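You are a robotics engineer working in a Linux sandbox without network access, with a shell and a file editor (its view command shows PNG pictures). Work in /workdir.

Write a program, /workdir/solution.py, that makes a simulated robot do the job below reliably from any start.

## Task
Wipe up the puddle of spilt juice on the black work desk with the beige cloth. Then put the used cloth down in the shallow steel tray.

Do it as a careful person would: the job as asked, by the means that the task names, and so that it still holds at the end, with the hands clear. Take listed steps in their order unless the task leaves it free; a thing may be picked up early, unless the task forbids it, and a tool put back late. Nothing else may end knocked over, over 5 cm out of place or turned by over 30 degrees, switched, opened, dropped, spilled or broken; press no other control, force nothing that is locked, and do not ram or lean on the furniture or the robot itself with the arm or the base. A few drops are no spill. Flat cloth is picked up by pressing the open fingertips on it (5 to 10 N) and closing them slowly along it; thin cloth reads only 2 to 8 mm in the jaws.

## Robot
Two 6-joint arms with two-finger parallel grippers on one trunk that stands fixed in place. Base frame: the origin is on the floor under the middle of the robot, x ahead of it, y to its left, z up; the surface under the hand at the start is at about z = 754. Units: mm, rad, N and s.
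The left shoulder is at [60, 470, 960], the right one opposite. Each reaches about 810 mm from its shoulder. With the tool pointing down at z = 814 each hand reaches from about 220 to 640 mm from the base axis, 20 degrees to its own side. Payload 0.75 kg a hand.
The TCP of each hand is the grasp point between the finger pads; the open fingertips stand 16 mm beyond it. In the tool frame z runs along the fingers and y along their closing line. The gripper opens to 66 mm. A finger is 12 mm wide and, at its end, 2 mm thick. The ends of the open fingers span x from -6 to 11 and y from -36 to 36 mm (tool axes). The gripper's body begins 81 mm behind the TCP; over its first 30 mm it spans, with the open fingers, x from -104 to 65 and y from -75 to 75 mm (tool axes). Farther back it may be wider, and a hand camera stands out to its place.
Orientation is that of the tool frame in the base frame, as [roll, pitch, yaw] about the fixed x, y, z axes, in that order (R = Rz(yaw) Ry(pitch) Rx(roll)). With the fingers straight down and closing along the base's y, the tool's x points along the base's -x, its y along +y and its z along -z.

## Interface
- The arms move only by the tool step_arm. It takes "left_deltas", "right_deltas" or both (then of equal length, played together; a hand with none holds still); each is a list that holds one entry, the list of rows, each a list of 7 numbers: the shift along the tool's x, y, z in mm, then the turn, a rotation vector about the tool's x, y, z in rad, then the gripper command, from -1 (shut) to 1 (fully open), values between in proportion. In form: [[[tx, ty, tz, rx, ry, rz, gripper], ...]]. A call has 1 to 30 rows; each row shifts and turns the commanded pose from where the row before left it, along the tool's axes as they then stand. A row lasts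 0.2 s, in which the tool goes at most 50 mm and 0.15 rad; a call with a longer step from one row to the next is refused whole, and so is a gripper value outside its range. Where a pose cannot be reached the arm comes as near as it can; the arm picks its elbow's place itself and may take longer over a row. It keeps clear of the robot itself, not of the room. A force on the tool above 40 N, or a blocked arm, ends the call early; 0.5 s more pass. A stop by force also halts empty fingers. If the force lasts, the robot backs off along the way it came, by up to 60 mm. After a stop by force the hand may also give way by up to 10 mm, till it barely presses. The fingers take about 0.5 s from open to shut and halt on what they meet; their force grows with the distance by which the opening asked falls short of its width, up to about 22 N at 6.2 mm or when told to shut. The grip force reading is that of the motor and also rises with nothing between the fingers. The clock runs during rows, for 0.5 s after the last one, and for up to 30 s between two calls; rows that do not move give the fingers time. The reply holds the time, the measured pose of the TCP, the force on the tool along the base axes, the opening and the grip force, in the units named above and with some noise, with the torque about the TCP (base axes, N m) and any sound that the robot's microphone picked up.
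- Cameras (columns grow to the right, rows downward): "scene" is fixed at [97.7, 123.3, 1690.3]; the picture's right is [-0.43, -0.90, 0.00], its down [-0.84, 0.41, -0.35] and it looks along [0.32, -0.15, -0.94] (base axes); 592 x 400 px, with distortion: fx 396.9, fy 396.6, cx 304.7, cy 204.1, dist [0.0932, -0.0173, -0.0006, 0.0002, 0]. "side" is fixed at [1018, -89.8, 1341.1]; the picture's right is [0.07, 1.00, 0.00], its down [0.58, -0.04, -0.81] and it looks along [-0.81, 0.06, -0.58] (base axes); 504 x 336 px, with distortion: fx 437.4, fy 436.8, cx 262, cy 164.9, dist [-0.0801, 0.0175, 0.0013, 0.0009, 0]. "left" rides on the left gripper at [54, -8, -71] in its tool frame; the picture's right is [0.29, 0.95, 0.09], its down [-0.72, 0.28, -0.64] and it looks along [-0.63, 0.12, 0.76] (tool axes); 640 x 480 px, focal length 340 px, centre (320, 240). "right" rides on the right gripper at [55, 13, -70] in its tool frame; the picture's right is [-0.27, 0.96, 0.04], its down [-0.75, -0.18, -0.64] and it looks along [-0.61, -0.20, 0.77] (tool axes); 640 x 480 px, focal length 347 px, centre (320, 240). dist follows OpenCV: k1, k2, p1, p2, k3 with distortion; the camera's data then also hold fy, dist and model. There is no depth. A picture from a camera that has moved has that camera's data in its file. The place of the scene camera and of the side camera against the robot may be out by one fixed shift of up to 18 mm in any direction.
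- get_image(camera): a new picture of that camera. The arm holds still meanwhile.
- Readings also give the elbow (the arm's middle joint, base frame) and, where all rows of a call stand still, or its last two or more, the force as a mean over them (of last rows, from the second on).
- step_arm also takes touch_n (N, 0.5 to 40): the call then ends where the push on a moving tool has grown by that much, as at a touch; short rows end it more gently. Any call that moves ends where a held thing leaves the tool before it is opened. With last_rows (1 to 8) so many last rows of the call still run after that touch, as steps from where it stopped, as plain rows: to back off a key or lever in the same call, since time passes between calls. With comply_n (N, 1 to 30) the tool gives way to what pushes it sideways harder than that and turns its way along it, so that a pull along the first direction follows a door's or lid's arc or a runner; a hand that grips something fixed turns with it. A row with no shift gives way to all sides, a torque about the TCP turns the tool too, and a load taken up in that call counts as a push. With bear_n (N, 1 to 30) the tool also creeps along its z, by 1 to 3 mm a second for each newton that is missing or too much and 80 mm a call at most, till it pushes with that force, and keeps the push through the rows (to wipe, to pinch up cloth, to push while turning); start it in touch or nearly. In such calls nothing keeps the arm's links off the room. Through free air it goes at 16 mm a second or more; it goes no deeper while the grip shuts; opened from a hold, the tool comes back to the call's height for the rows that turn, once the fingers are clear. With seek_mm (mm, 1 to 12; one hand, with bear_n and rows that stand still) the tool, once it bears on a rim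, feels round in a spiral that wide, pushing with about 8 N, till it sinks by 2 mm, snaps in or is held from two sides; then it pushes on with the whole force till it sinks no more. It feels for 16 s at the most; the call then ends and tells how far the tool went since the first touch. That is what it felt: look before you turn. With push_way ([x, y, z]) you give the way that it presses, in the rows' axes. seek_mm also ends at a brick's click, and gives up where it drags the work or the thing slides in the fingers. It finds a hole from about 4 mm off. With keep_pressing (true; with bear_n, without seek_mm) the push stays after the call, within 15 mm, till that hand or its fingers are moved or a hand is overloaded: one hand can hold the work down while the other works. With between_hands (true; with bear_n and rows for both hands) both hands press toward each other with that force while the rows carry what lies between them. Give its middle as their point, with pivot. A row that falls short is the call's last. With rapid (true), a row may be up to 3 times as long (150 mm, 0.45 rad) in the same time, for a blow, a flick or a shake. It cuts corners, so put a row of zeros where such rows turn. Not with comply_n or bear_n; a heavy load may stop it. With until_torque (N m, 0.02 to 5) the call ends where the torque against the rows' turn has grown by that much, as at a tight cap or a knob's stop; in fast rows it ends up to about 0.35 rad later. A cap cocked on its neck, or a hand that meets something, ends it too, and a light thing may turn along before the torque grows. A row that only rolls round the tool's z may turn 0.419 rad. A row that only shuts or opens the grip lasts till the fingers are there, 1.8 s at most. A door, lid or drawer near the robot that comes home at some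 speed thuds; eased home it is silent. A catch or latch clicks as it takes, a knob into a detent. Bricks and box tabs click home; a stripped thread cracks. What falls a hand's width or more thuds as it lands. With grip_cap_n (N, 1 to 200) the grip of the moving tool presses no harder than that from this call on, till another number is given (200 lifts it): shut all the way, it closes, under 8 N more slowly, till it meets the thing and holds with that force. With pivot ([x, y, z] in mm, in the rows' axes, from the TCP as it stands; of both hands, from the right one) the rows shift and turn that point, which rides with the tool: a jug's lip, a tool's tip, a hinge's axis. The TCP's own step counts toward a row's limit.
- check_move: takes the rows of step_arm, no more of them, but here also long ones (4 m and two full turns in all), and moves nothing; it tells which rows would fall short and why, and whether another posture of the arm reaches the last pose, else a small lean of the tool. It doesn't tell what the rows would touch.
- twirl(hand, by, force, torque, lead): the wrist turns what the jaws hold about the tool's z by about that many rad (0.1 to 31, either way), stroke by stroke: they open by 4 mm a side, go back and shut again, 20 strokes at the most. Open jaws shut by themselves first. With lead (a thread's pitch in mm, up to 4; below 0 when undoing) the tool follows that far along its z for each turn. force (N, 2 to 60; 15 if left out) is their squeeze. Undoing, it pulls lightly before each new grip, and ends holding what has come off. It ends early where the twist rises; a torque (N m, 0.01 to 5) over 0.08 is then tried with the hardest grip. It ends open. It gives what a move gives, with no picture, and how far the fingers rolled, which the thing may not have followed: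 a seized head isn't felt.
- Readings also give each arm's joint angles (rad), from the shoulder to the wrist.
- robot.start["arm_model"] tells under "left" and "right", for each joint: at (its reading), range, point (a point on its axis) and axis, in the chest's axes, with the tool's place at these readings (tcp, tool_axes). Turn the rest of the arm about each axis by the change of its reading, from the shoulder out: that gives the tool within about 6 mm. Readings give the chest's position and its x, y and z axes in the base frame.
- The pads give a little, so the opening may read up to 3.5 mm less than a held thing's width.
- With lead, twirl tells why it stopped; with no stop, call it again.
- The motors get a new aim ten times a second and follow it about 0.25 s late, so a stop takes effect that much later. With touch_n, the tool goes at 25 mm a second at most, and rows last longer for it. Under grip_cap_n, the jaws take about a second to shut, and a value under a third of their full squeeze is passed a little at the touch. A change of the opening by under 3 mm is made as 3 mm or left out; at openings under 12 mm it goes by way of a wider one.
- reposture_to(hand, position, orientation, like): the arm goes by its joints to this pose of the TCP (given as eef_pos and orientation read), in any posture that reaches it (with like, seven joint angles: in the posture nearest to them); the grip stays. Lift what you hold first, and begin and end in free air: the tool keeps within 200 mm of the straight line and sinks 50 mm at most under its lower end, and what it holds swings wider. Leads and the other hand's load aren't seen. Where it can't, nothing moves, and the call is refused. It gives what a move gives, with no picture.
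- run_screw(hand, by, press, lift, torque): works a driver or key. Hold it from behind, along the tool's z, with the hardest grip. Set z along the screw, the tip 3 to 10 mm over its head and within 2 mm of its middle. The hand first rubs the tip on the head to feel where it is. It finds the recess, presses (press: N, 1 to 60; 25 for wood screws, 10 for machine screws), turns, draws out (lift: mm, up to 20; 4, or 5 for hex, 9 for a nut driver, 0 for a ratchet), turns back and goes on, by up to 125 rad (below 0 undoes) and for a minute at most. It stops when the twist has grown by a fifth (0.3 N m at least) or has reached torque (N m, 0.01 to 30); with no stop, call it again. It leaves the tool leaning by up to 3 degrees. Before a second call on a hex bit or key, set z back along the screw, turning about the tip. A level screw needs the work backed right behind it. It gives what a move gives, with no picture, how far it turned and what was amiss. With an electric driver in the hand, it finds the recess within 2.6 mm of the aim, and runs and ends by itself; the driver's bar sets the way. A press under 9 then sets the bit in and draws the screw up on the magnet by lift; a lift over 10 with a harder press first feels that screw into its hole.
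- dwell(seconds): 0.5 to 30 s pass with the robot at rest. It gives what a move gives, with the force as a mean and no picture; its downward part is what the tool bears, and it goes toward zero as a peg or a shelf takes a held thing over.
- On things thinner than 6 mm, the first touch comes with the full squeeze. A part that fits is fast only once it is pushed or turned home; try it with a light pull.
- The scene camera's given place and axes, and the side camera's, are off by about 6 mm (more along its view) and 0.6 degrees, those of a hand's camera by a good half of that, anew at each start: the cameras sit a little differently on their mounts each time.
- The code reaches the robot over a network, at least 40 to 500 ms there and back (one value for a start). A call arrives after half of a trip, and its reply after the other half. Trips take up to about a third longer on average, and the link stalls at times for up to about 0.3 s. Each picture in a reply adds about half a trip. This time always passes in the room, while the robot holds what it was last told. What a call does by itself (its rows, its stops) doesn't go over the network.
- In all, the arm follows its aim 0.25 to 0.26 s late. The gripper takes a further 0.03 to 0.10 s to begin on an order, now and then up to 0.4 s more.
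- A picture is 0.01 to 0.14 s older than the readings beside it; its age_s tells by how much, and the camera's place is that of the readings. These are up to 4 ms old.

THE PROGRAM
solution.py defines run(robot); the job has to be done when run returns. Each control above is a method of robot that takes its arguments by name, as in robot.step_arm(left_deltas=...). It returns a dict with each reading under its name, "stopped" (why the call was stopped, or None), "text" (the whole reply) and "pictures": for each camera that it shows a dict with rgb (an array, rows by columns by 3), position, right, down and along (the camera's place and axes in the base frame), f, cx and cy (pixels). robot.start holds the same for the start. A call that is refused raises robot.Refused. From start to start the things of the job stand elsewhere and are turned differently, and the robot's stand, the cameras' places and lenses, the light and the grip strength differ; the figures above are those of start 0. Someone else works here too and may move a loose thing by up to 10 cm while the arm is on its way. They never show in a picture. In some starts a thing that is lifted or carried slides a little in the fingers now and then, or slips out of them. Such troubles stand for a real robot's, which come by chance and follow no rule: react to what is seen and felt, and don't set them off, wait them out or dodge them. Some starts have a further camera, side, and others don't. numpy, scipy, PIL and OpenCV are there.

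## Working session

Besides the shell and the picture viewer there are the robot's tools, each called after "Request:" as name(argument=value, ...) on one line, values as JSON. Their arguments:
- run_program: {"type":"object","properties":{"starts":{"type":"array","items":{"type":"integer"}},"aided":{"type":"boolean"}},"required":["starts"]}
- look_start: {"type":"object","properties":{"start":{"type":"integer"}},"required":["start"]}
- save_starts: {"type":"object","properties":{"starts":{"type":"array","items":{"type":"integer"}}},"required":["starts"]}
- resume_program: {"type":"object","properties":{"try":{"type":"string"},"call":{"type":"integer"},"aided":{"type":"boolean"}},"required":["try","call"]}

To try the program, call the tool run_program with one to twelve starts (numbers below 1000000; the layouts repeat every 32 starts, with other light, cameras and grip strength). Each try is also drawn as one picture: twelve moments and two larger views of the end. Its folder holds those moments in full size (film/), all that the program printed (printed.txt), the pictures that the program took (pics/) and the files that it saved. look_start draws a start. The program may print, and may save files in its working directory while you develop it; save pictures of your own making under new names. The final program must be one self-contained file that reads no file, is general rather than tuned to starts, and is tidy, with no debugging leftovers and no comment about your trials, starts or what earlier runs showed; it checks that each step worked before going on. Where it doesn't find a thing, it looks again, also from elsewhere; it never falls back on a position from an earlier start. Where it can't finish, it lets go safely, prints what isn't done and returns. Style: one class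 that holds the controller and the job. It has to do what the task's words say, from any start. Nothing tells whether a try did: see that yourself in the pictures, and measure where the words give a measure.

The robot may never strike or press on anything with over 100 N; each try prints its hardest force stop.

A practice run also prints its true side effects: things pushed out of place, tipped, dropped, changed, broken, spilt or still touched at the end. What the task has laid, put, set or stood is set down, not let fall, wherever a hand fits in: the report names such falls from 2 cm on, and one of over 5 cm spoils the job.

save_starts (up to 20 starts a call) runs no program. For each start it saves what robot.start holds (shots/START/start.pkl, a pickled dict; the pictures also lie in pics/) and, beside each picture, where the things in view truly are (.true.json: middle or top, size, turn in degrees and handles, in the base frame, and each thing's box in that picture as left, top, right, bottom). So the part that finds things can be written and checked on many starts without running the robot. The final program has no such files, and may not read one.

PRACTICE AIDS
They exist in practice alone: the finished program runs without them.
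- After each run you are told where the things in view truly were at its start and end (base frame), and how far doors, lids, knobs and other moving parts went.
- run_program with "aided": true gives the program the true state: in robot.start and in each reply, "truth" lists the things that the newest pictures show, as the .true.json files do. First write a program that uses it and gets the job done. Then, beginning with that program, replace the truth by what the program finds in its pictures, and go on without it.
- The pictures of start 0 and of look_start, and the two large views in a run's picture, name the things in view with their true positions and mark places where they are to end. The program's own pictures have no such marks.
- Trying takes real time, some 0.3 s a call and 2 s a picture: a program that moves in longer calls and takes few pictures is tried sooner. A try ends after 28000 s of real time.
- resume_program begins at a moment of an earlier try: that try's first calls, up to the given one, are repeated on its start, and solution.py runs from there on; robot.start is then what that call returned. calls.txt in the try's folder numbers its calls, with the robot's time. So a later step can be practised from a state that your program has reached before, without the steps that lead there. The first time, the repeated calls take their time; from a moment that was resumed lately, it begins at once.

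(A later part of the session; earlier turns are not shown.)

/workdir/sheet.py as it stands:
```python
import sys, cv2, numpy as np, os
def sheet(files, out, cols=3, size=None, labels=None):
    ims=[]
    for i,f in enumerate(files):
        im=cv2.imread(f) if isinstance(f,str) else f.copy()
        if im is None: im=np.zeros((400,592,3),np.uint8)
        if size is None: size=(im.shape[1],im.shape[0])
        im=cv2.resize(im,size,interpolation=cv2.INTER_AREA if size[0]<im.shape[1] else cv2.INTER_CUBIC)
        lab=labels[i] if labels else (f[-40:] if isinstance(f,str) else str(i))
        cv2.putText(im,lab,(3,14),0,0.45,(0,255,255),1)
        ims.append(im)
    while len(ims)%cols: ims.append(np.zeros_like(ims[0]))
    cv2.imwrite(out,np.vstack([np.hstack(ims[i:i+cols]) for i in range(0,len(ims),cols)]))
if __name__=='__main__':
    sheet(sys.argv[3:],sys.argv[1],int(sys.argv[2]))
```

View /workdir/view/a.png

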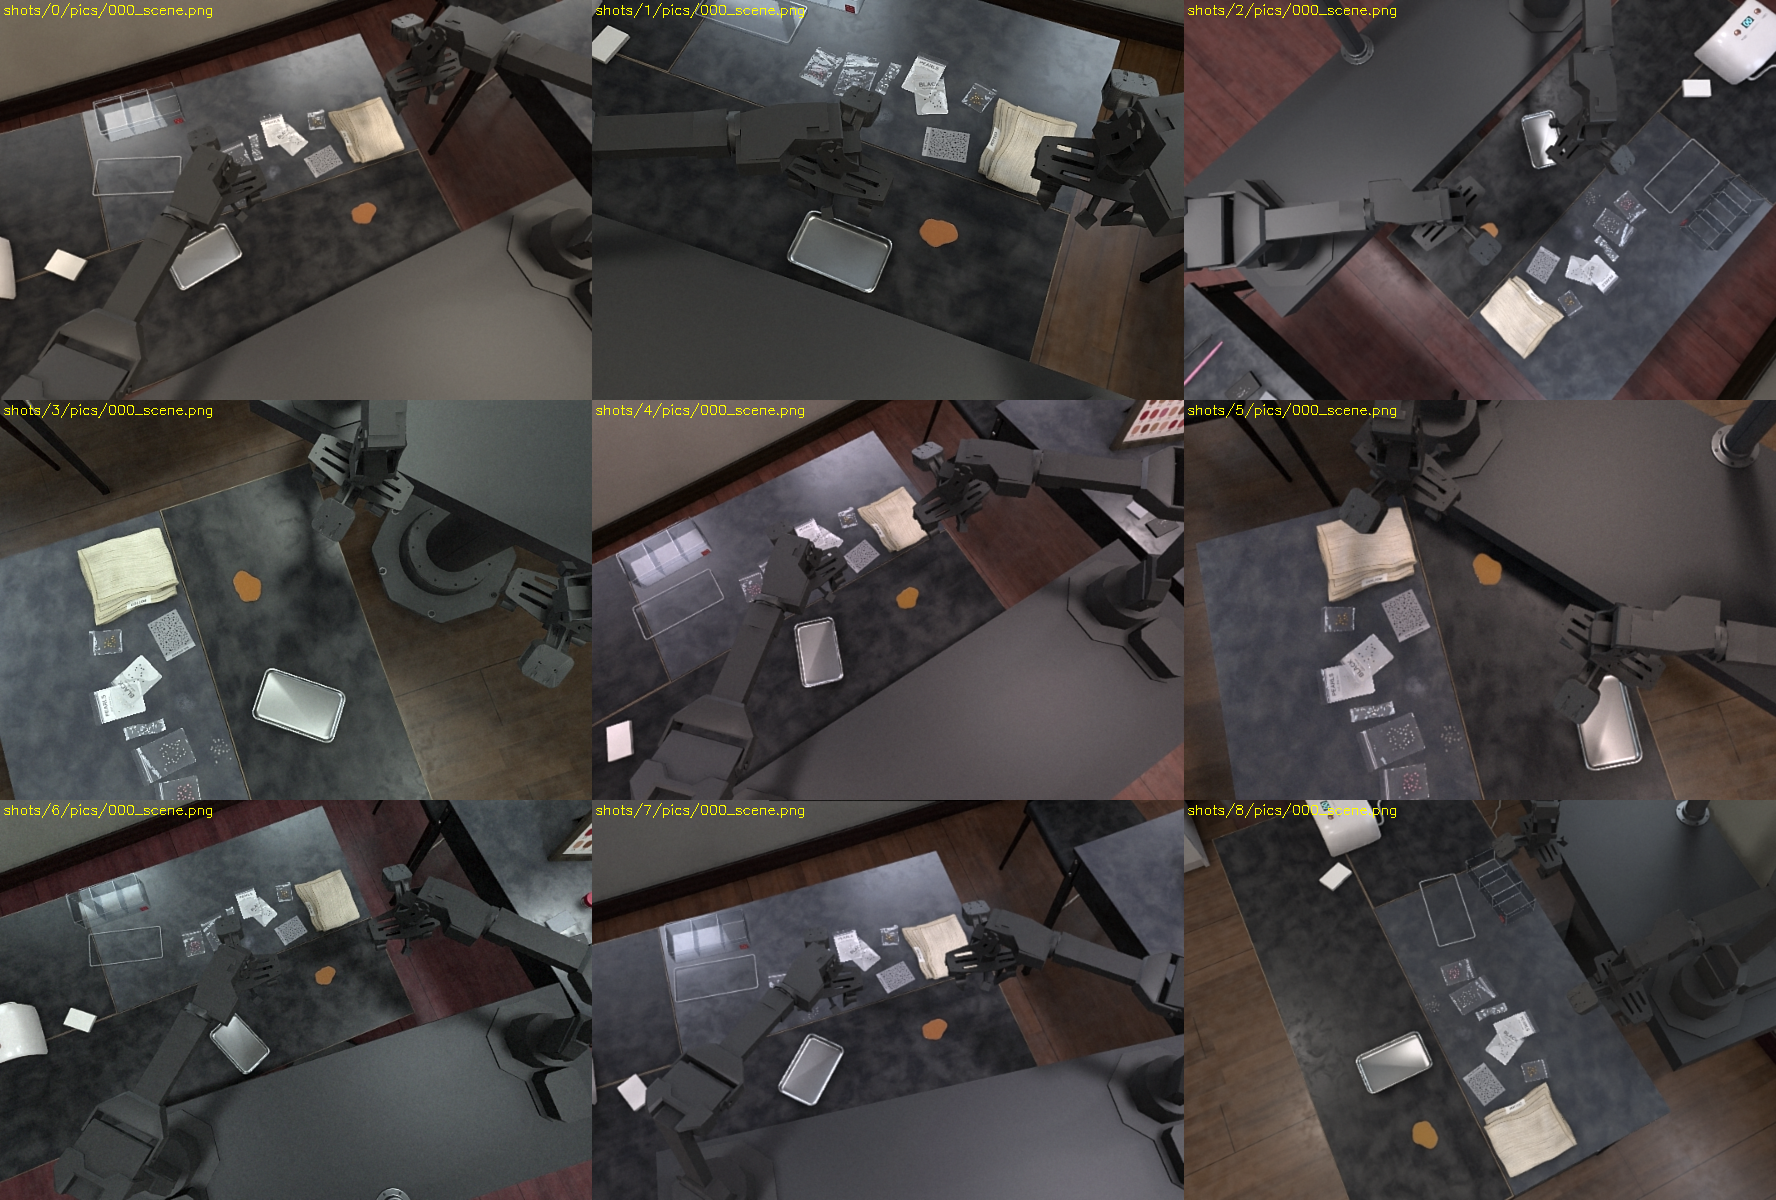

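View /workdir/view/b.png

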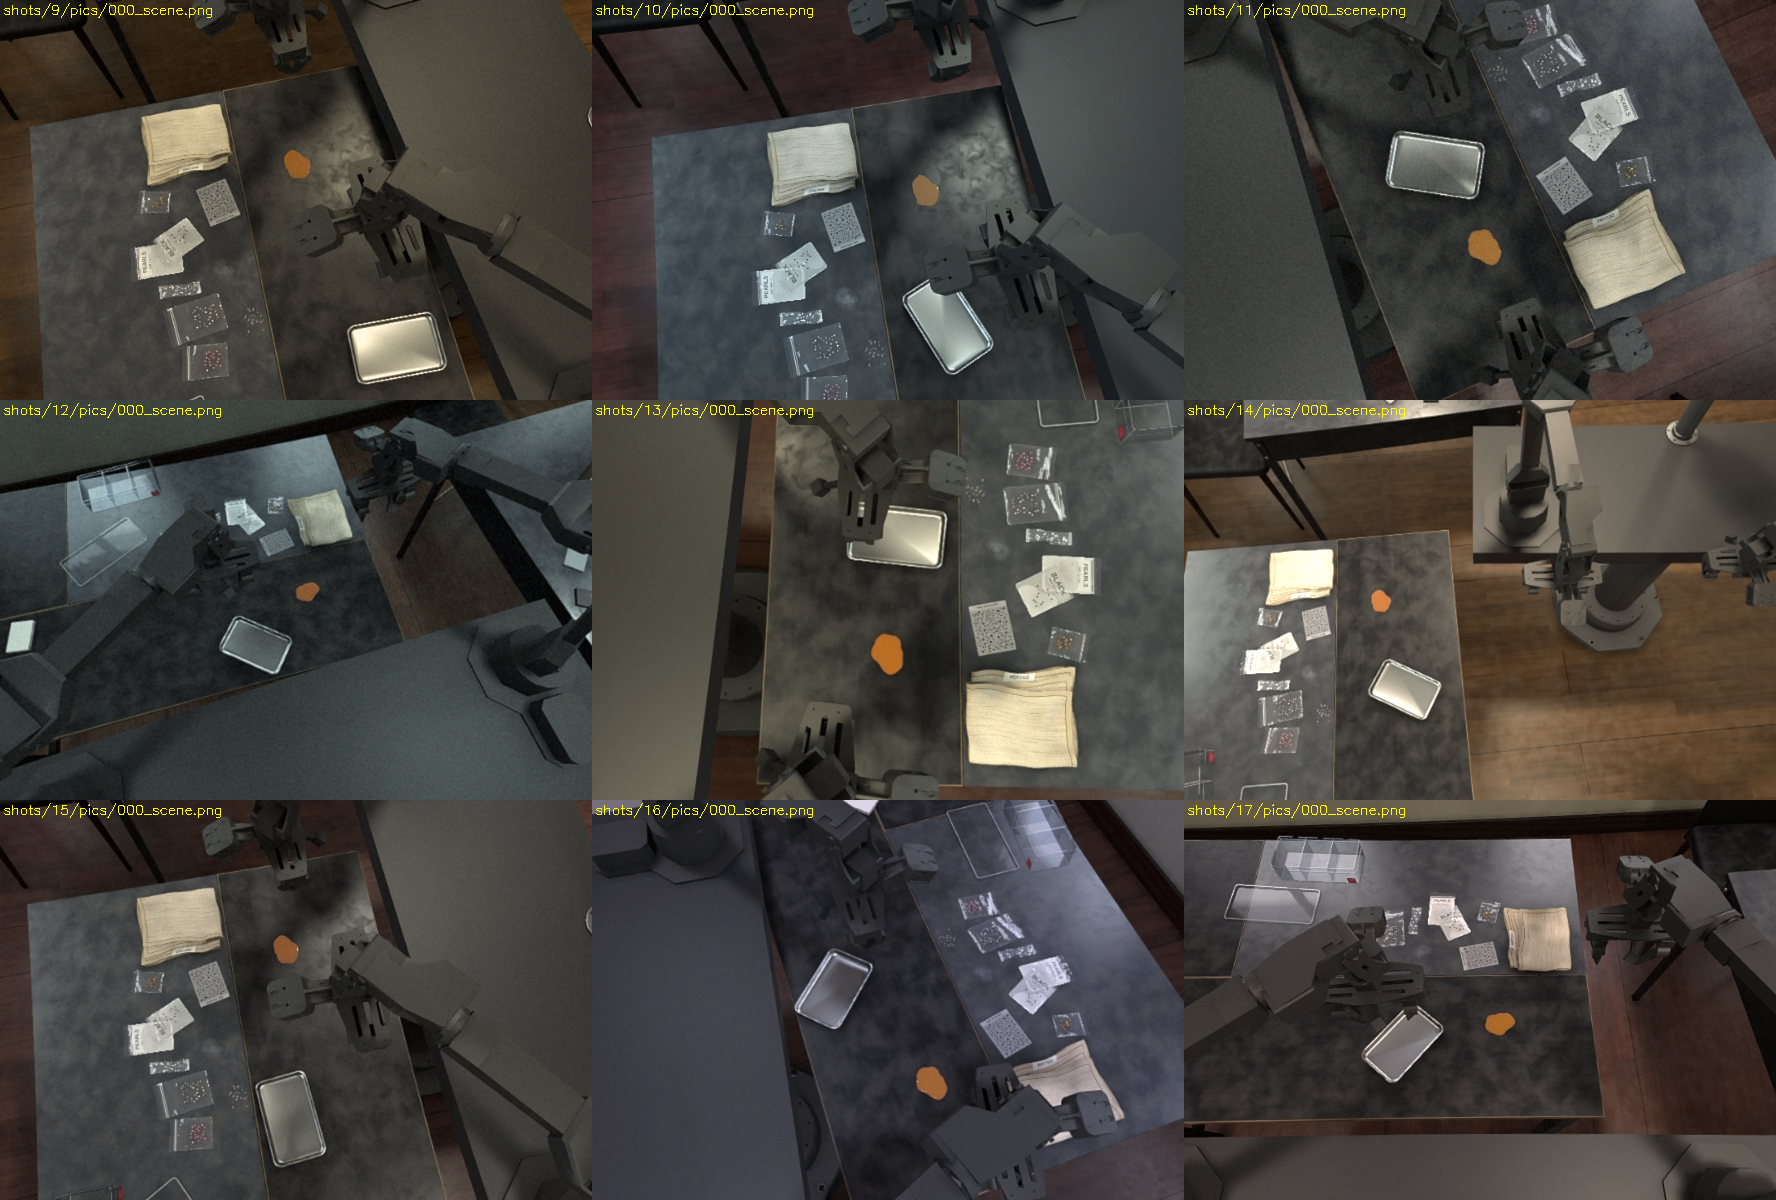

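Request:
save_starts(starts=[20,21,22,23,24,25,26,27,28,29,30,31,32,33,34,35,37,40,46,72])

```text
shots/20: start.pkl, pics/000_scene.true.json, pics/000_right.true.json, pics/000_left.true.json, pics/000_side.true.json
shots/21: start.pkl, pics/000_scene.true.json, pics/000_right.true.json, pics/000_left.true.json, pics/000_side.true.json
shots/22: start.pkl, pics/000_scene.true.json, pics/000_right.true.json, pics/000_left.true.json, pics/000_side.true.json
shots/23: start.pkl, pics/000_scene.true.json, pics/000_right.true.json, pics/000_left.true.json, pics/000_side.true.json
shots/24: start.pkl, pics/000_scene.true.json, pics/000_right.true.json, pics/000_left.true.json, pics/000_side.true.json
shots/25: start.pkl, pics/000_scene.true.json, pics/000_right.true.json, pics/000_left.true.json, pics/000_side.true.json
shots/26: start.pkl, pics/000_scene.true.json, pics/000_right.true.json, pics/000_left.true.json, pics/000_side.true.json
shots/27: start.pkl, pics/000_scene.true.json, pics/000_right.true.json, pics/000_left.true.json, pics/000_side.true.json
shots/28: start.pkl, pics/000_scene.true.json, pics/000_right.true.json, pics/000_left.true.json, pics/000_side.true.json
shots/29: start.pkl, pics/000_scene.true.json, pics/000_right.true.json, pics/000_left.true.json, pics/000_side.true.json
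shots/30: start.pkl, pics/000_scene.true.json, pics/000_right.true.json, pics/000_left.true.json, pics/000_side.true.json
shots/31: start.pkl, pics/000_scene.true.json, pics/000_right.true.json, pics/000_left.true.json, pics/000_side.true.json
shots/32: start.pkl, pics/000_scene.true.json, pics/000_right.true.json, pics/000_left.true.json, pics/000_side.true.json
shots/33: start.pkl, pics/000_scene.true.json, pics/000_right.true.json, pics/000_left.true.json, pics/000_side.true.json
shots/34: start.pkl, pics/000_scene.true.json, pics/000_right.true.json, pics/000_left.true.json, pics/000_side.true.json
shots/35: start.pkl, pics/000_scene.true.json, pics/000_right.true.json, pics/000_left.true.json, pics/000_side.true.json
shots/37: start.pkl, pics/000_scene.true.json, pics/000_right.true.json, pics/000_left.true.json, pics/000_side.true.json
shots/40: start.pkl, pics/000_scene.true.json, pics/000_right.true.json, pics/000_left.true.json, pics/000_side.true.json
shots/46: start.pkl, pics/000_scene.true.json, pics/000_right.true.json, pics/000_left.true.json, pics/000_side.true.json
shots/72: start.pkl, pics/000_scene.true.json, pics/000_right.true.json, pics/000_left.true.json, pics/000_side.true.json
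```

```bash
cd /workdir && python3 sheet.py view/a.png 3 shots/{18,19,20,21,22,23,24,25,26}/pics/000_scene.png; python3 sheet.py view/b.png 3 shots/{27,28,29,30,31,32,35,40,46}/pics/000_scene.png
cat > lib.py <<'E'
import json,pickle,glob,numpy as np
def load(s): return pickle.load(open(f'/workdir/shots/{s}/start.pkl','rb'))
def truth(s):
    th={}
    for f in glob.glob(f'/workdir/shots/{s}/pics/*.true.json'):
        for t in json.load(open(f))['things']:
            if 'centre' in t: th[t['name']]=t
    return th
E
python3 - <<'E'
from lib import *
for s in list(range(36))+[37,40,46,72]:
    d=load(s); th=truth(s)
    p=d['pictures']['scene']
    c=th.get('beige cloth',{}).get('centre');t=th.get('steel tool tray',{})
    def dd(c): 
        return None if c is None else [int(np.hypot(c[0]-60,c[1]-y)) for y in (470,-470)]
    print(s,len(d['pictures']),p['position'],p['rgb'].shape[:2],p['f'],p.get('model'),'cloth',c,dd(c),'tray',t.get('centre'),t.get('yaw'),dd(t.get('centre')), d['chest position'])
E
```

```text
0 4 [  97.7  123.3 1690.3] (400, 592) 396.9 radial cloth [529.0, -280.0, 759.0] [884, 506] tray [398.0, 236.0, 763.0] 96.0 [411, 782] [-0.0, -0.3, 960.0]
1 4 [  25.  -170.9 1637.5] (400, 592) 538.4 radial cloth [558.0, -273.0, 758.0] [894, 535] tray [262.0, -15.0, 761.0] 87.0 [525, 497] [-0.0, 0.0, 959.9]
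2 4 [ 403.7 -125.3 1701.2] (400, 592) 342.9 radial cloth [609.0, -209.0, 746.0] [873, 607] tray [325.0, 196.0, 750.0] -33.0 [381, 716] [0.1, -0.1, 960.1]
3 4 [ 599.9 -301.6 1733.7] (400, 592) 502.8 radial cloth [578.0, -655.0, 765.0] [1238, 550] tray [646.0, -241.0, 768.0] -80.0 [921, 629] [-0.0, 0.1, 960.0]
4 4 [ 118.3  122.6 1660.5] (400, 592) 362.3 radial cloth [557.0, -190.0, 760.0] [826, 570] tray [345.0, 179.0, 763.0] -20.0 [407, 708] [0.1, -0.1, 959.8]
5 4 [ 475.7 -103.  1719.8] (400, 592) 536.6 radial cloth [318.0, -481.0, 761.0] [985, 258] tray [343.0, 57.0, 764.0] 44.0 [500, 598] [-0.2, 0.2, 959.9]
6 4 [ 219.    93.3 1706.3] (400, 592) 330.2 radial cloth [617.0, -119.0, 747.0] [810, 658] tray [282.0, 261.0, 750.0] -153.0 [304, 763] [0.2, 0.2, 960.1]
7 4 [-119.5  167.  1971.7] (400, 592) 533.1 radial cloth [568.0, -126.0, 752.0] [783, 613] tray [308.0, 264.0, 755.0] -38.0 [322, 774] [0.0, 0.1, 960.0]
8 4 [ 709.8  757.5 1994.1] (400, 592) 543.8 radial cloth None None tray None None None [0.1, 0.0, 960.0]
9 4 [ 501.   260.9 1688.9] (400, 592) 502.3 radial cloth [568.0, -251.0, 750.0] [881, 553] tray [310.0, 257.0, 754.0] 172.0 [328, 768] [-0.1, 0.1, 959.9]
10 4 [ 490.5  154.1 1667.6] (400, 592) 479.7 radial cloth [586.0, -219.0, 762.0] [866, 582] tray [402.0, 140.0, 765.0] -70.0 [475, 699] [-0.1, 0.0, 960.0]
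11 4 [ 369.9  -85.9 1648.2] (400, 592) 528.3 radial cloth [633.0, -131.0, 751.0] [830, 665] tray [378.0, 109.0, 755.0] -27.0 [481, 660] [-0.0, 0.1, 960.0]
12 4 [  41.1   32.5 1623.2] (400, 592) 362.8 radial cloth [601.0, -212.0, 746.0] [870, 599] tray [293.0, 66.0, 749.0] -131.0 [466, 584] [0.0, 0.0, 960.0]
13 4 [ 429.9 -108.8 1632.8] (400, 592) 554.7 radial cloth [646.0, -126.0, 746.0] [835, 679] tray [432.0, 159.0, 749.0] -3.0 [484, 730] [0.2, -0.1, 960.1]
14 4 [ 713.9 -594.4 1832.8] (400, 592) 423.5 radial cloth [208.0, -1073.0, 765.0] [1550, 620] tray [523.0, -770.0, 768.0] 65.0 [1323, 551] [0.1, -0.0, 960.0]
15 4 [ 462.3  232.5 1695.3] (400, 592) 476.6 radial cloth [609.0, -229.0, 762.0] [888, 599] tray [468.0, 216.0, 765.0] 93.0 [480, 798] [0.1, -0.0, 960.0]
16 4 [ 295.1 -354.1 1644.3] (400, 592) 502.9 radial cloth [643.0, -199.0, 754.0] [887, 642] tray [284.0, 104.0, 757.0] -129.0 [429, 616] [0.1, -0.3, 960.1]
17 4 [  97.6  -57.8 1622.7] (400, 592) 418.7 radial cloth [628.0, -205.0, 759.0] [882, 626] tray [370.0, 100.0, 762.0] 140.0 [482, 648] [0.0, -0.1, 959.9]
18 4 [ 177.8    3.1 1715.8] (400, 592) 472.6 radial cloth [587.0, -181.0, 758.0] [837, 601] tray [291.0, 215.0, 761.0] -57.0 [344, 722] [-0.0, 0.0, 960.1]
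19 4 [ 745.4  177.8 1996.6] (400, 592) 543.8 radial cloth [644.0, -154.0, 763.0] [854, 664] tray [440.0, 233.0, 766.0] 62.0 [447, 799] [0.1, -0.1, 959.9]
20 4 [ 698.  -163.4 1695.5] (400, 592) 477.7 radial cloth [471.0, -545.0, 749.0] [1095, 417] tray [486.0, 29.0, 752.0] 25.0 [613, 656] [-0.1, -0.0, 960.0]
21 4 [  78.6 -167.2 1778.5] (400, 592) 404.6 radial cloth [589.0, -144.0, 757.0] [810, 621] tray [246.0, 343.0, 761.0] 3.0 [225, 834] [-0.1, 0.1, 960.1]
22 4 [ 357.4 -471.7 1911.6] (400, 592) 549.3 radial cloth [59.0, -1056.0, 764.0] [1526, 586] tray None None None [-0.1, 0.2, 959.9]
23 4 [ 595.1  114.7 1695. ] (400, 592) 494.5 radial cloth [608.0, -195.0, 751.0] [861, 613] tray [457.0, 284.0, 754.0] -42.0 [438, 852] [0.0, -0.0, 960.0]
24 4 [ 126.4 -135.9 1662.5] (400, 592) 538.4 radial cloth [645.0, -215.0, 747.0] [900, 638] tray [308.0, 114.0, 750.0] -87.0 [433, 634] [-0.1, -0.1, 960.0]
25 4 [ 609.9  -22.7 1649.6] (400, 592) 527.8 radial cloth [631.0, -225.0, 762.0] [899, 621] tray [466.0, 96.0, 765.0] -171.0 [552, 696] [-0.1, 0.0, 959.9]
26 4 [ 230.2   31.8 1671.1] (400, 592) 380.4 radial cloth [565.0, -148.0, 755.0] [798, 598] tray [327.0, 172.0, 758.0] -78.0 [400, 695] [0.1, -0.1, 960.0]
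27 4 [ 497.4  397.6 2071.3] (400, 592) 538.4 radial cloth [650.0, -196.0, 759.0] [889, 650] tray [287.0, 288.0, 762.0] 21.0 [290, 791] [-0.0, 0.1, 960.0]
28 4 [ 107.5  174.9 1666.1] (400, 592) 366.7 radial cloth [545.0, -177.0, 753.0] [808, 566] tray [310.0, 200.0, 756.0] -96.0 [367, 715] [-0.0, 0.0, 960.2]
29 4 [ 397.   -80.4 1704.5] (400, 592) 397.3 radial cloth [578.0, -258.0, 763.0] [893, 559] tray [450.0, 150.0, 766.0] -40.0 [504, 732] [0.0, -0.1, 959.9]
30 4 [   3.  -670.6 1813.8] (400, 592) 408.3 radial cloth [368.0, -1059.0, 765.0] [1559, 664] tray [454.0, -657.0, 768.0] -173.0 [1193, 436] [0.0, 0.1, 960.0]
31 4 [ 108.5  -61.1 1664. ] (400, 592) 517.6 radial cloth [567.0, -210.0, 752.0] [848, 569] tray [315.0, 120.0, 755.0] -107.0 [433, 642] [0.0, -0.0, 959.9]
32 4 [ 168.2  245.8 1689. ] (400, 592) 393.7 radial cloth [529.0, -280.0, 751.0] [884, 506] tray [398.0, 236.0, 754.0] 96.0 [411, 782] [-0.1, -0.1, 960.0]
33 4 [  27.5  -10.  1636.6] (400, 592) 344.0 radial cloth [558.0, -273.0, 762.0] [894, 535] tray [262.0, -15.0, 765.0] 87.0 [525, 497] [-0.0, 0.0, 960.0]
34 4 [ 437.6  227.6 1696.7] (400, 592) 517.3 radial cloth [609.0, -209.0, 754.0] [873, 607] tray [325.0, 196.0, 758.0] -33.0 [381, 716] [-0.2, -0.0, 960.0]
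35 4 [ 750.2   -8.9 1979.5] (400, 592) 533.1 radial cloth [625.0, -162.0, 755.0] [847, 643] tray [381.0, 178.0, 758.0] -35.0 [433, 723] [0.1, 0.1, 959.9]
37 4 [  77.8  -13.1 1697.7] (400, 592) 538.4 radial cloth [615.0, -112.0, 750.0] [804, 660] tray [252.0, 287.0, 753.0] 89.0 [265, 780] [0.0, -0.2, 960.1]
40 4 [ 447.8  -35.3 1646.6] (400, 592) 345.8 radial cloth [628.0, -114.0, 748.0] [814, 670] tray [401.0, 152.0, 751.0] -176.0 [466, 709] [0.0, -0.1, 960.1]
46 4 [ 118.7   22.4 1662.5] (400, 592) 418.2 radial cloth [657.0, -138.0, 758.0] [852, 683] tray [354.0, 177.0, 761.0] 155.0 [415, 710] [-0.1, -0.0, 959.9]
72 4 [ 599.8  -72.3 1607.7] (400, 592) 391.4 radial cloth [628.0, -114.0, 750.0] [814, 670] tray [401.0, 152.0, 753.0] -176.0 [466, 709] [-0.1, -0.1, 960.1]
```

View /workdir/view/a.png

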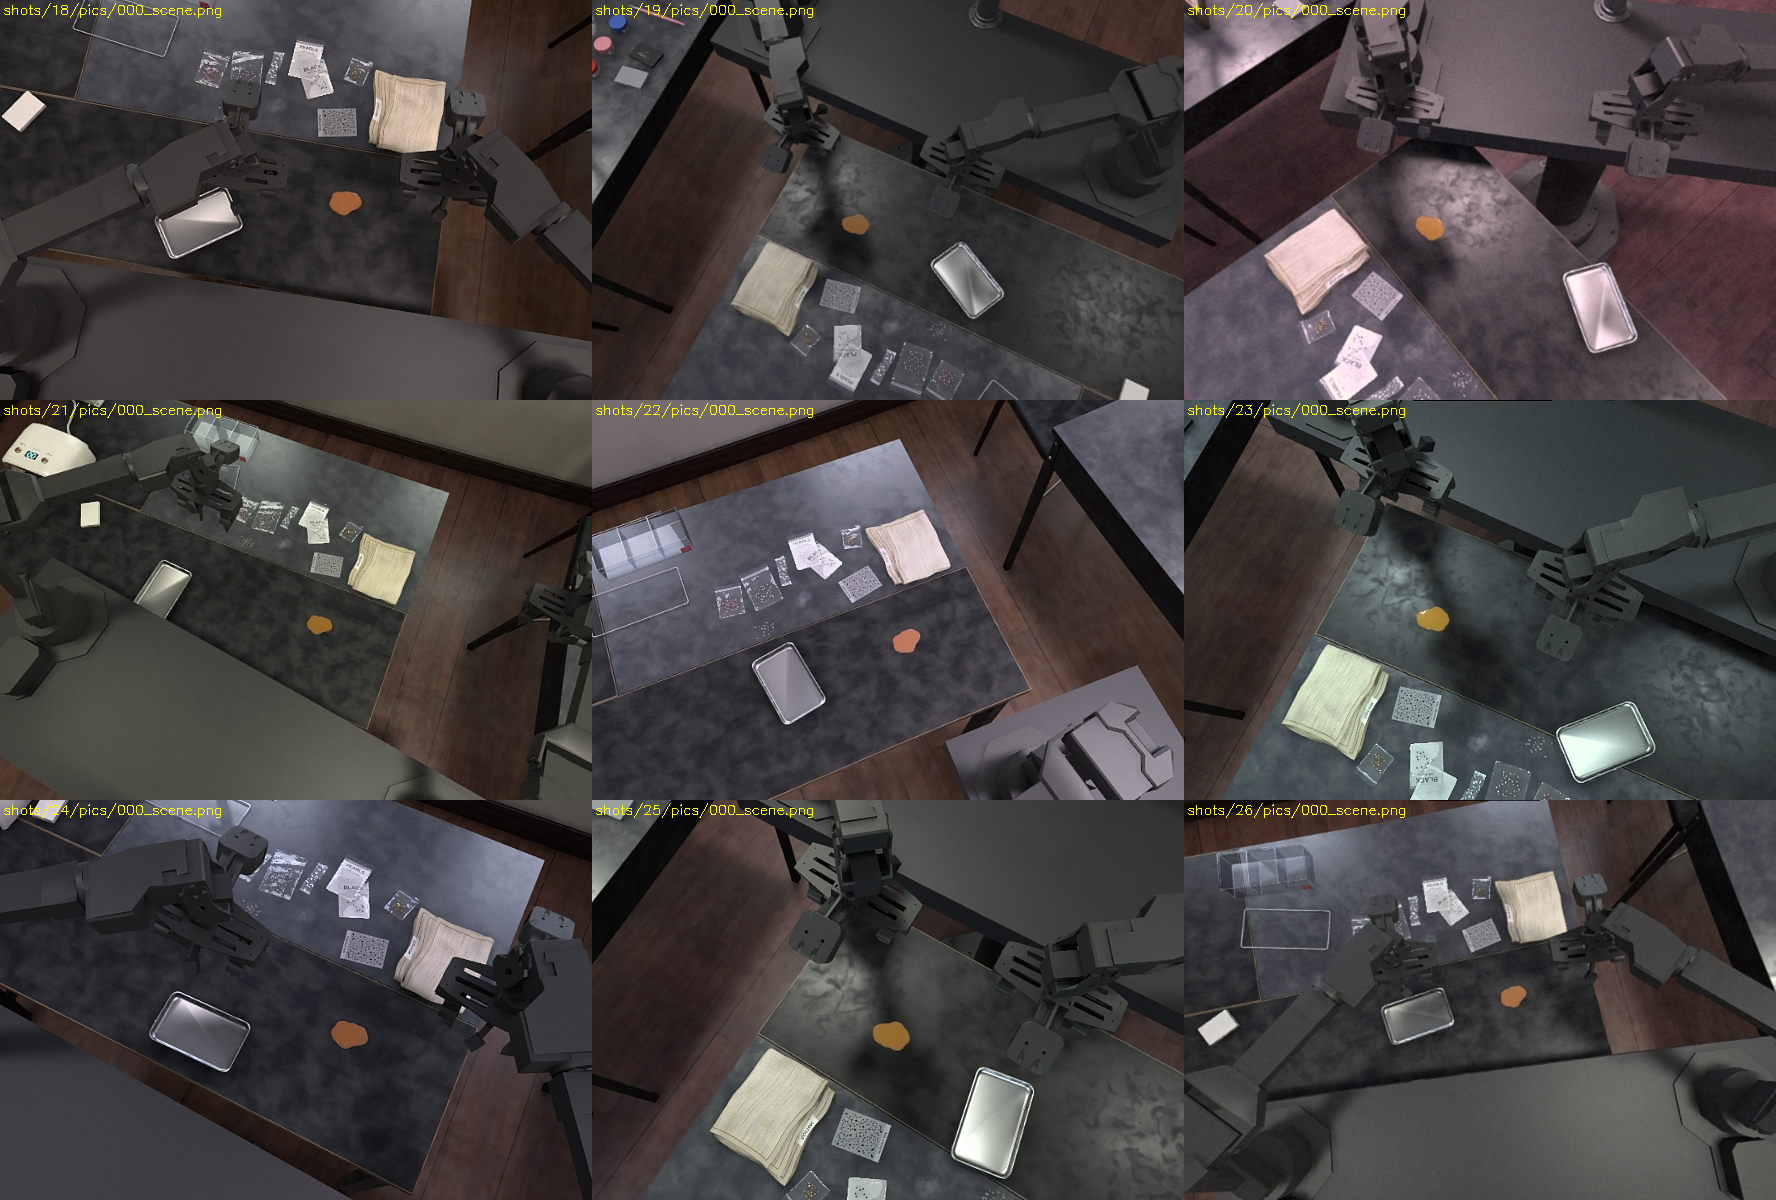

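View /workdir/view/b.png

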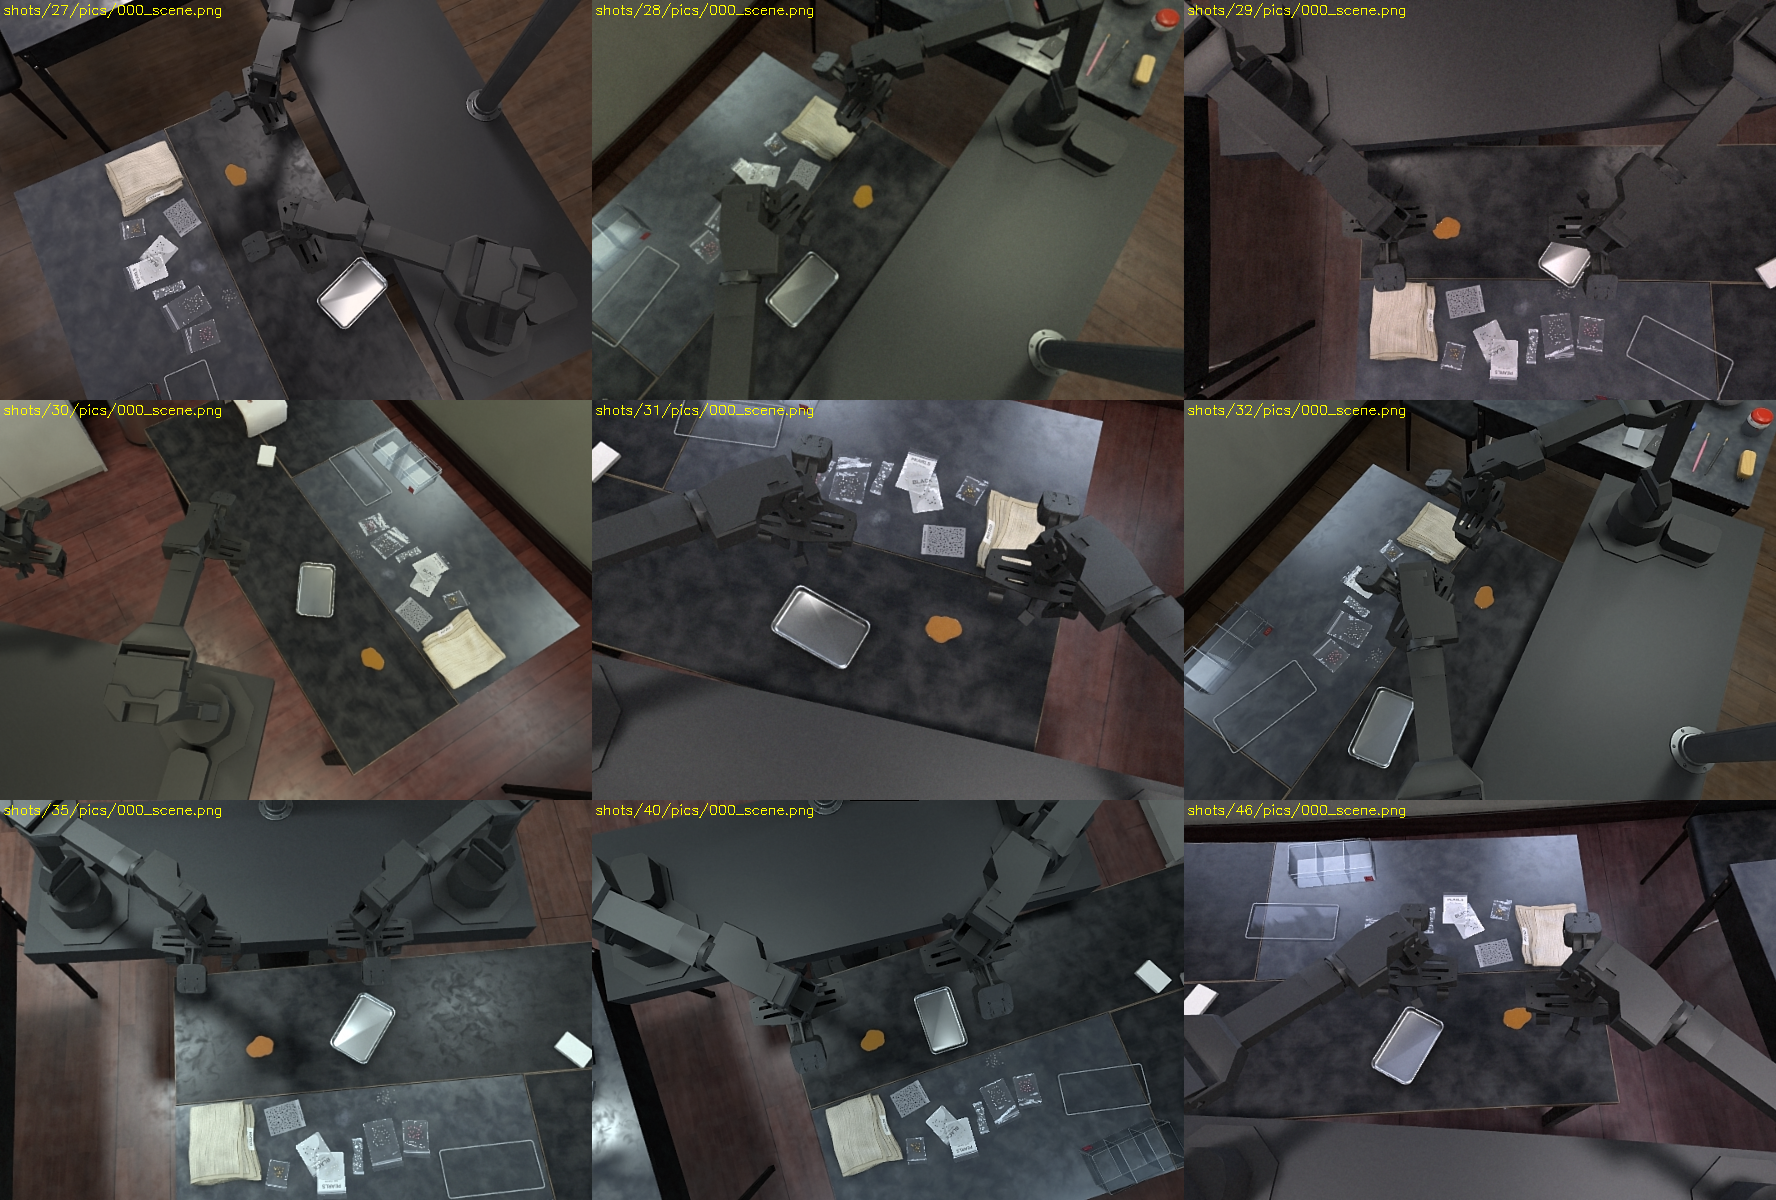

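```bash
cd /workdir && python3 sheet.py view/a.png 4 shots/{1,2,3,5,8,14,20,21,22,23,30,32}/pics/000_side.png; python3 - <<'E'
from lib import *
import cv2
def ray(p,u,v):
    K=np.array([[p['f'],0,p['cx']],[0,p.get('fy',p['f']),p['cy']],[0,0,1]])
    x,y=cv2.undistortPoints(np.array([[[u,v]]],float),K,p.get('dist'))[0,0]
    return p['right']*x+p['down']*y+p['along']
def gp(p,u,v,z=755):
    r=ray(p,u,v); return (p['position']+r*(z-p['position'][2])/r[2]).round()
p=load(8)['pictures']['scene']
print(gp(p,1530-1184,330),gp(p,1425-1184,335),gp(p,1394-1184,262))
p=load(22)['pictures']['scene']
print(gp(p,910-592,148),gp(p,906-592,241),gp(p,788-592,283))
p=load(5)['pictures']['scene']
print(gp(p,1487-1184,170))
p=load(0)['pictures']['scene']
print(gp(p,364,213),gp(p,352,215),gp(p,376,209))
for s in range(32):
    d=load(s);print(s,d['pictures']['side']['position'],d['left_eef_pos'],d['left_orientation'],d['right_eef_pos'],d['right_orientation'])
E
```

```text
[543. 596. 755.] [764. 516. 755.] [773. 329. 755.]
[   80. -1057.   755.] [ 176. -842.  755.] [ 449. -844.  755.]
[ 223. -277.  755.]
[ 330. -153.  755.] [ 338. -123.  755.] [ 326. -185.  755.]
0 [1018.   -89.8 1341.1] [396.7, 130.5, 965.9] [3.129, -0.011, 3.14] [444.3, -301.3, 981.8] [-3.136, -0.012, 3.142]
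1 [1037.9  511.4 1459.1] [289.1, -12.9, 922.6] [3.129, -0.006, 3.142] [331.7, -318.8, 1031.4] [-3.135, -0.009, -3.14]
2 [1086.9 -328.2 1726.1] [391.0, 148.0, 959.9] [3.133, -0.009, 3.14] [323.7, -143.8, 1011.5] [-3.133, -0.009, 3.142]
3 [1037.  -741.4 1354.7] [353.5, -9.3, 971.6] [3.128, -0.01, 3.14] [304.4, -340.3, 965.7] [-3.138, -0.01, 3.141]
4 [ 960.8  134.  1358.2] [402.0, 113.5, 952.7] [3.133, -0.011, 3.14] [376.1, -183.1, 997.8] [-3.131, -0.008, -3.141]
5 [ 961.1 -736.7 1630.7] [288.2, -26.7, 924.6] [3.126, -0.005, 3.14] [247.4, -376.2, 979.3] [-3.14, -0.005, -3.14]
6 [ 843.2  426.2 1420.7] [382.9, 167.1, 989.8] [3.135, -0.009, 3.141] [380.9, -171.4, 987.8] [-3.131, -0.01, -3.138]
7 [ 770.6  511.2 1414.6] [370.2, 193.9, 966.1] [3.135, -0.009, 3.14] [333.3, -120.3, 1006.1] [-3.129, -0.009, -3.141]
8 [ 949.3 -154.8 1436.6] [307.4, 462.7, 980.9] [3.14, -0.009, 3.142] [283.1, 55.6, 929.0] [-3.128, -0.007, -3.138]
9 [ -88.3 -360.4 1521.1] [335.6, 113.5, 1028.0] [3.129, -0.007, 3.141] [367.9, -199.3, 1028.3] [-3.131, -0.009, -3.142]
10 [ 833.5  844.3 1502. ] [338.5, 102.9, 1015.7] [3.131, -0.009, 3.142] [358.1, -216.8, 1051.7] [-3.133, -0.009, 3.141]
11 [ 914.7   38.3 1426.5] [425.5, 191.6, 941.2] [3.134, -0.009, 3.14] [417.1, -204.5, 973.5] [-3.133, -0.009, -3.14]
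12 [ 871.8  -46.6 1458.6] [342.8, 90.9, 1008.7] [3.13, -0.007, 3.14] [433.8, -265.0, 981.8] [-3.135, -0.011, -3.14]
13 [ 648.2  433.6 1462.3] [391.5, 144.4, 939.9] [3.133, -0.009, 3.14] [373.3, -188.2, 994.6] [-3.131, -0.01, -3.142]
14 [1049.5 -144.6 1472.1] [285.9, -39.7, 928.5] [3.124, -0.007, 3.14] [352.3, -431.7, 993.1] [-3.141, -0.011, -3.14]
15 [1064.3  160.7 1847.4] [341.5, 94.7, 1043.7] [3.13, -0.009, -3.142] [380.7, -172.7, 984.4] [-3.131, -0.011, -3.14]
16 [ 532.2  558.7 1396.5] [345.5, 78.0, 1003.9] [3.131, -0.007, 3.14] [447.1, -276.1, 972.1] [-3.135, -0.01, -3.14]
17 [ 798.  -599.9 1790.9] [343.6, 85.9, 1007.3] [3.129, -0.007, -3.141] [457.3, -300.3, 978.0] [-3.136, -0.012, -3.138]
18 [ 852.9  298.6 1477.3] [334.4, 117.8, 998.5] [3.129, -0.009, 3.14] [368.2, -197.8, 981.3] [-3.133, -0.009, 3.141]
19 [1073.8  174.  1324.3] [332.4, 122.1, 1019.6] [3.132, -0.009, 3.141] [378.4, -178.2, 978.0] [-3.133, -0.009, -3.14]
20 [1022.1  372.4 1774. ] [290.4, -4.8, 1043.8] [3.128, -0.005, -3.141] [280.5, -376.0, 978.7] [3.142, -0.007, -3.141]
21 [ 983.8 -124.7 1509.1] [400.4, 220.1, 1003.3] [3.131, -0.01, 3.14] [499.9, -470.8, 998.4] [-3.142, -0.014, -3.14]
22 [-395.2 -887.8 1610.7] [353.1, -15.4, 952.2] [3.128, -0.009, 3.14] [374.4, -410.1, 971.1] [-3.138, -0.012, -3.138]
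23 [1078.4  172.  1300.2] [330.7, 127.3, 986.0] [3.131, -0.007, 3.14] [317.2, -158.3, 1036.4] [-3.131, -0.007, -3.14]
24 [ 883.7   29.  1496.6] [346.1, 77.5, 1032.7] [3.131, -0.007, -3.141] [413.9, -273.1, 1027.3] [-3.136, -0.011, 3.141]
25 [ 459.2  723.4 1727.9] [349.5, 55.9, 989.2] [3.129, -0.007, 3.14] [363.3, -206.8, 1019.4] [-3.136, -0.009, 3.142]
26 [ 734.1  544.5 1301.1] [386.8, 158.1, 946.1] [3.132, -0.009, 3.14] [374.7, -185.2, 960.4] [-3.133, -0.008, 3.142]
27 [ 908.9  541.3 1365.4] [376.5, 182.5, 1011.4] [3.131, -0.011, -3.141] [331.4, -123.9, 985.8] [-3.131, -0.007, -3.14]
28 [ 836.   545.6 1789.5] [325.1, 141.8, 1035.2] [3.131, -0.007, 3.14] [379.1, -175.7, 956.9] [-3.133, -0.01, -3.141]
29 [ 712.1  427.3 1488.9] [398.6, 124.9, 948.9] [3.131, -0.011, 3.142] [358.1, -214.4, 958.0] [-3.136, -0.009, -3.14]
30 [ 947.3 -910.5 1560.4] [285.5, -49.6, 957.5] [3.126, -0.007, 3.14] [363.7, -434.9, 996.5] [-3.138, -0.012, -3.14]
31 [ 797.6 -351.7 1425.2] [394.4, 138.5, 942.3] [3.129, -0.011, -3.142] [370.3, -194.2, 948.4] [-3.133, -0.007, -3.14]
```

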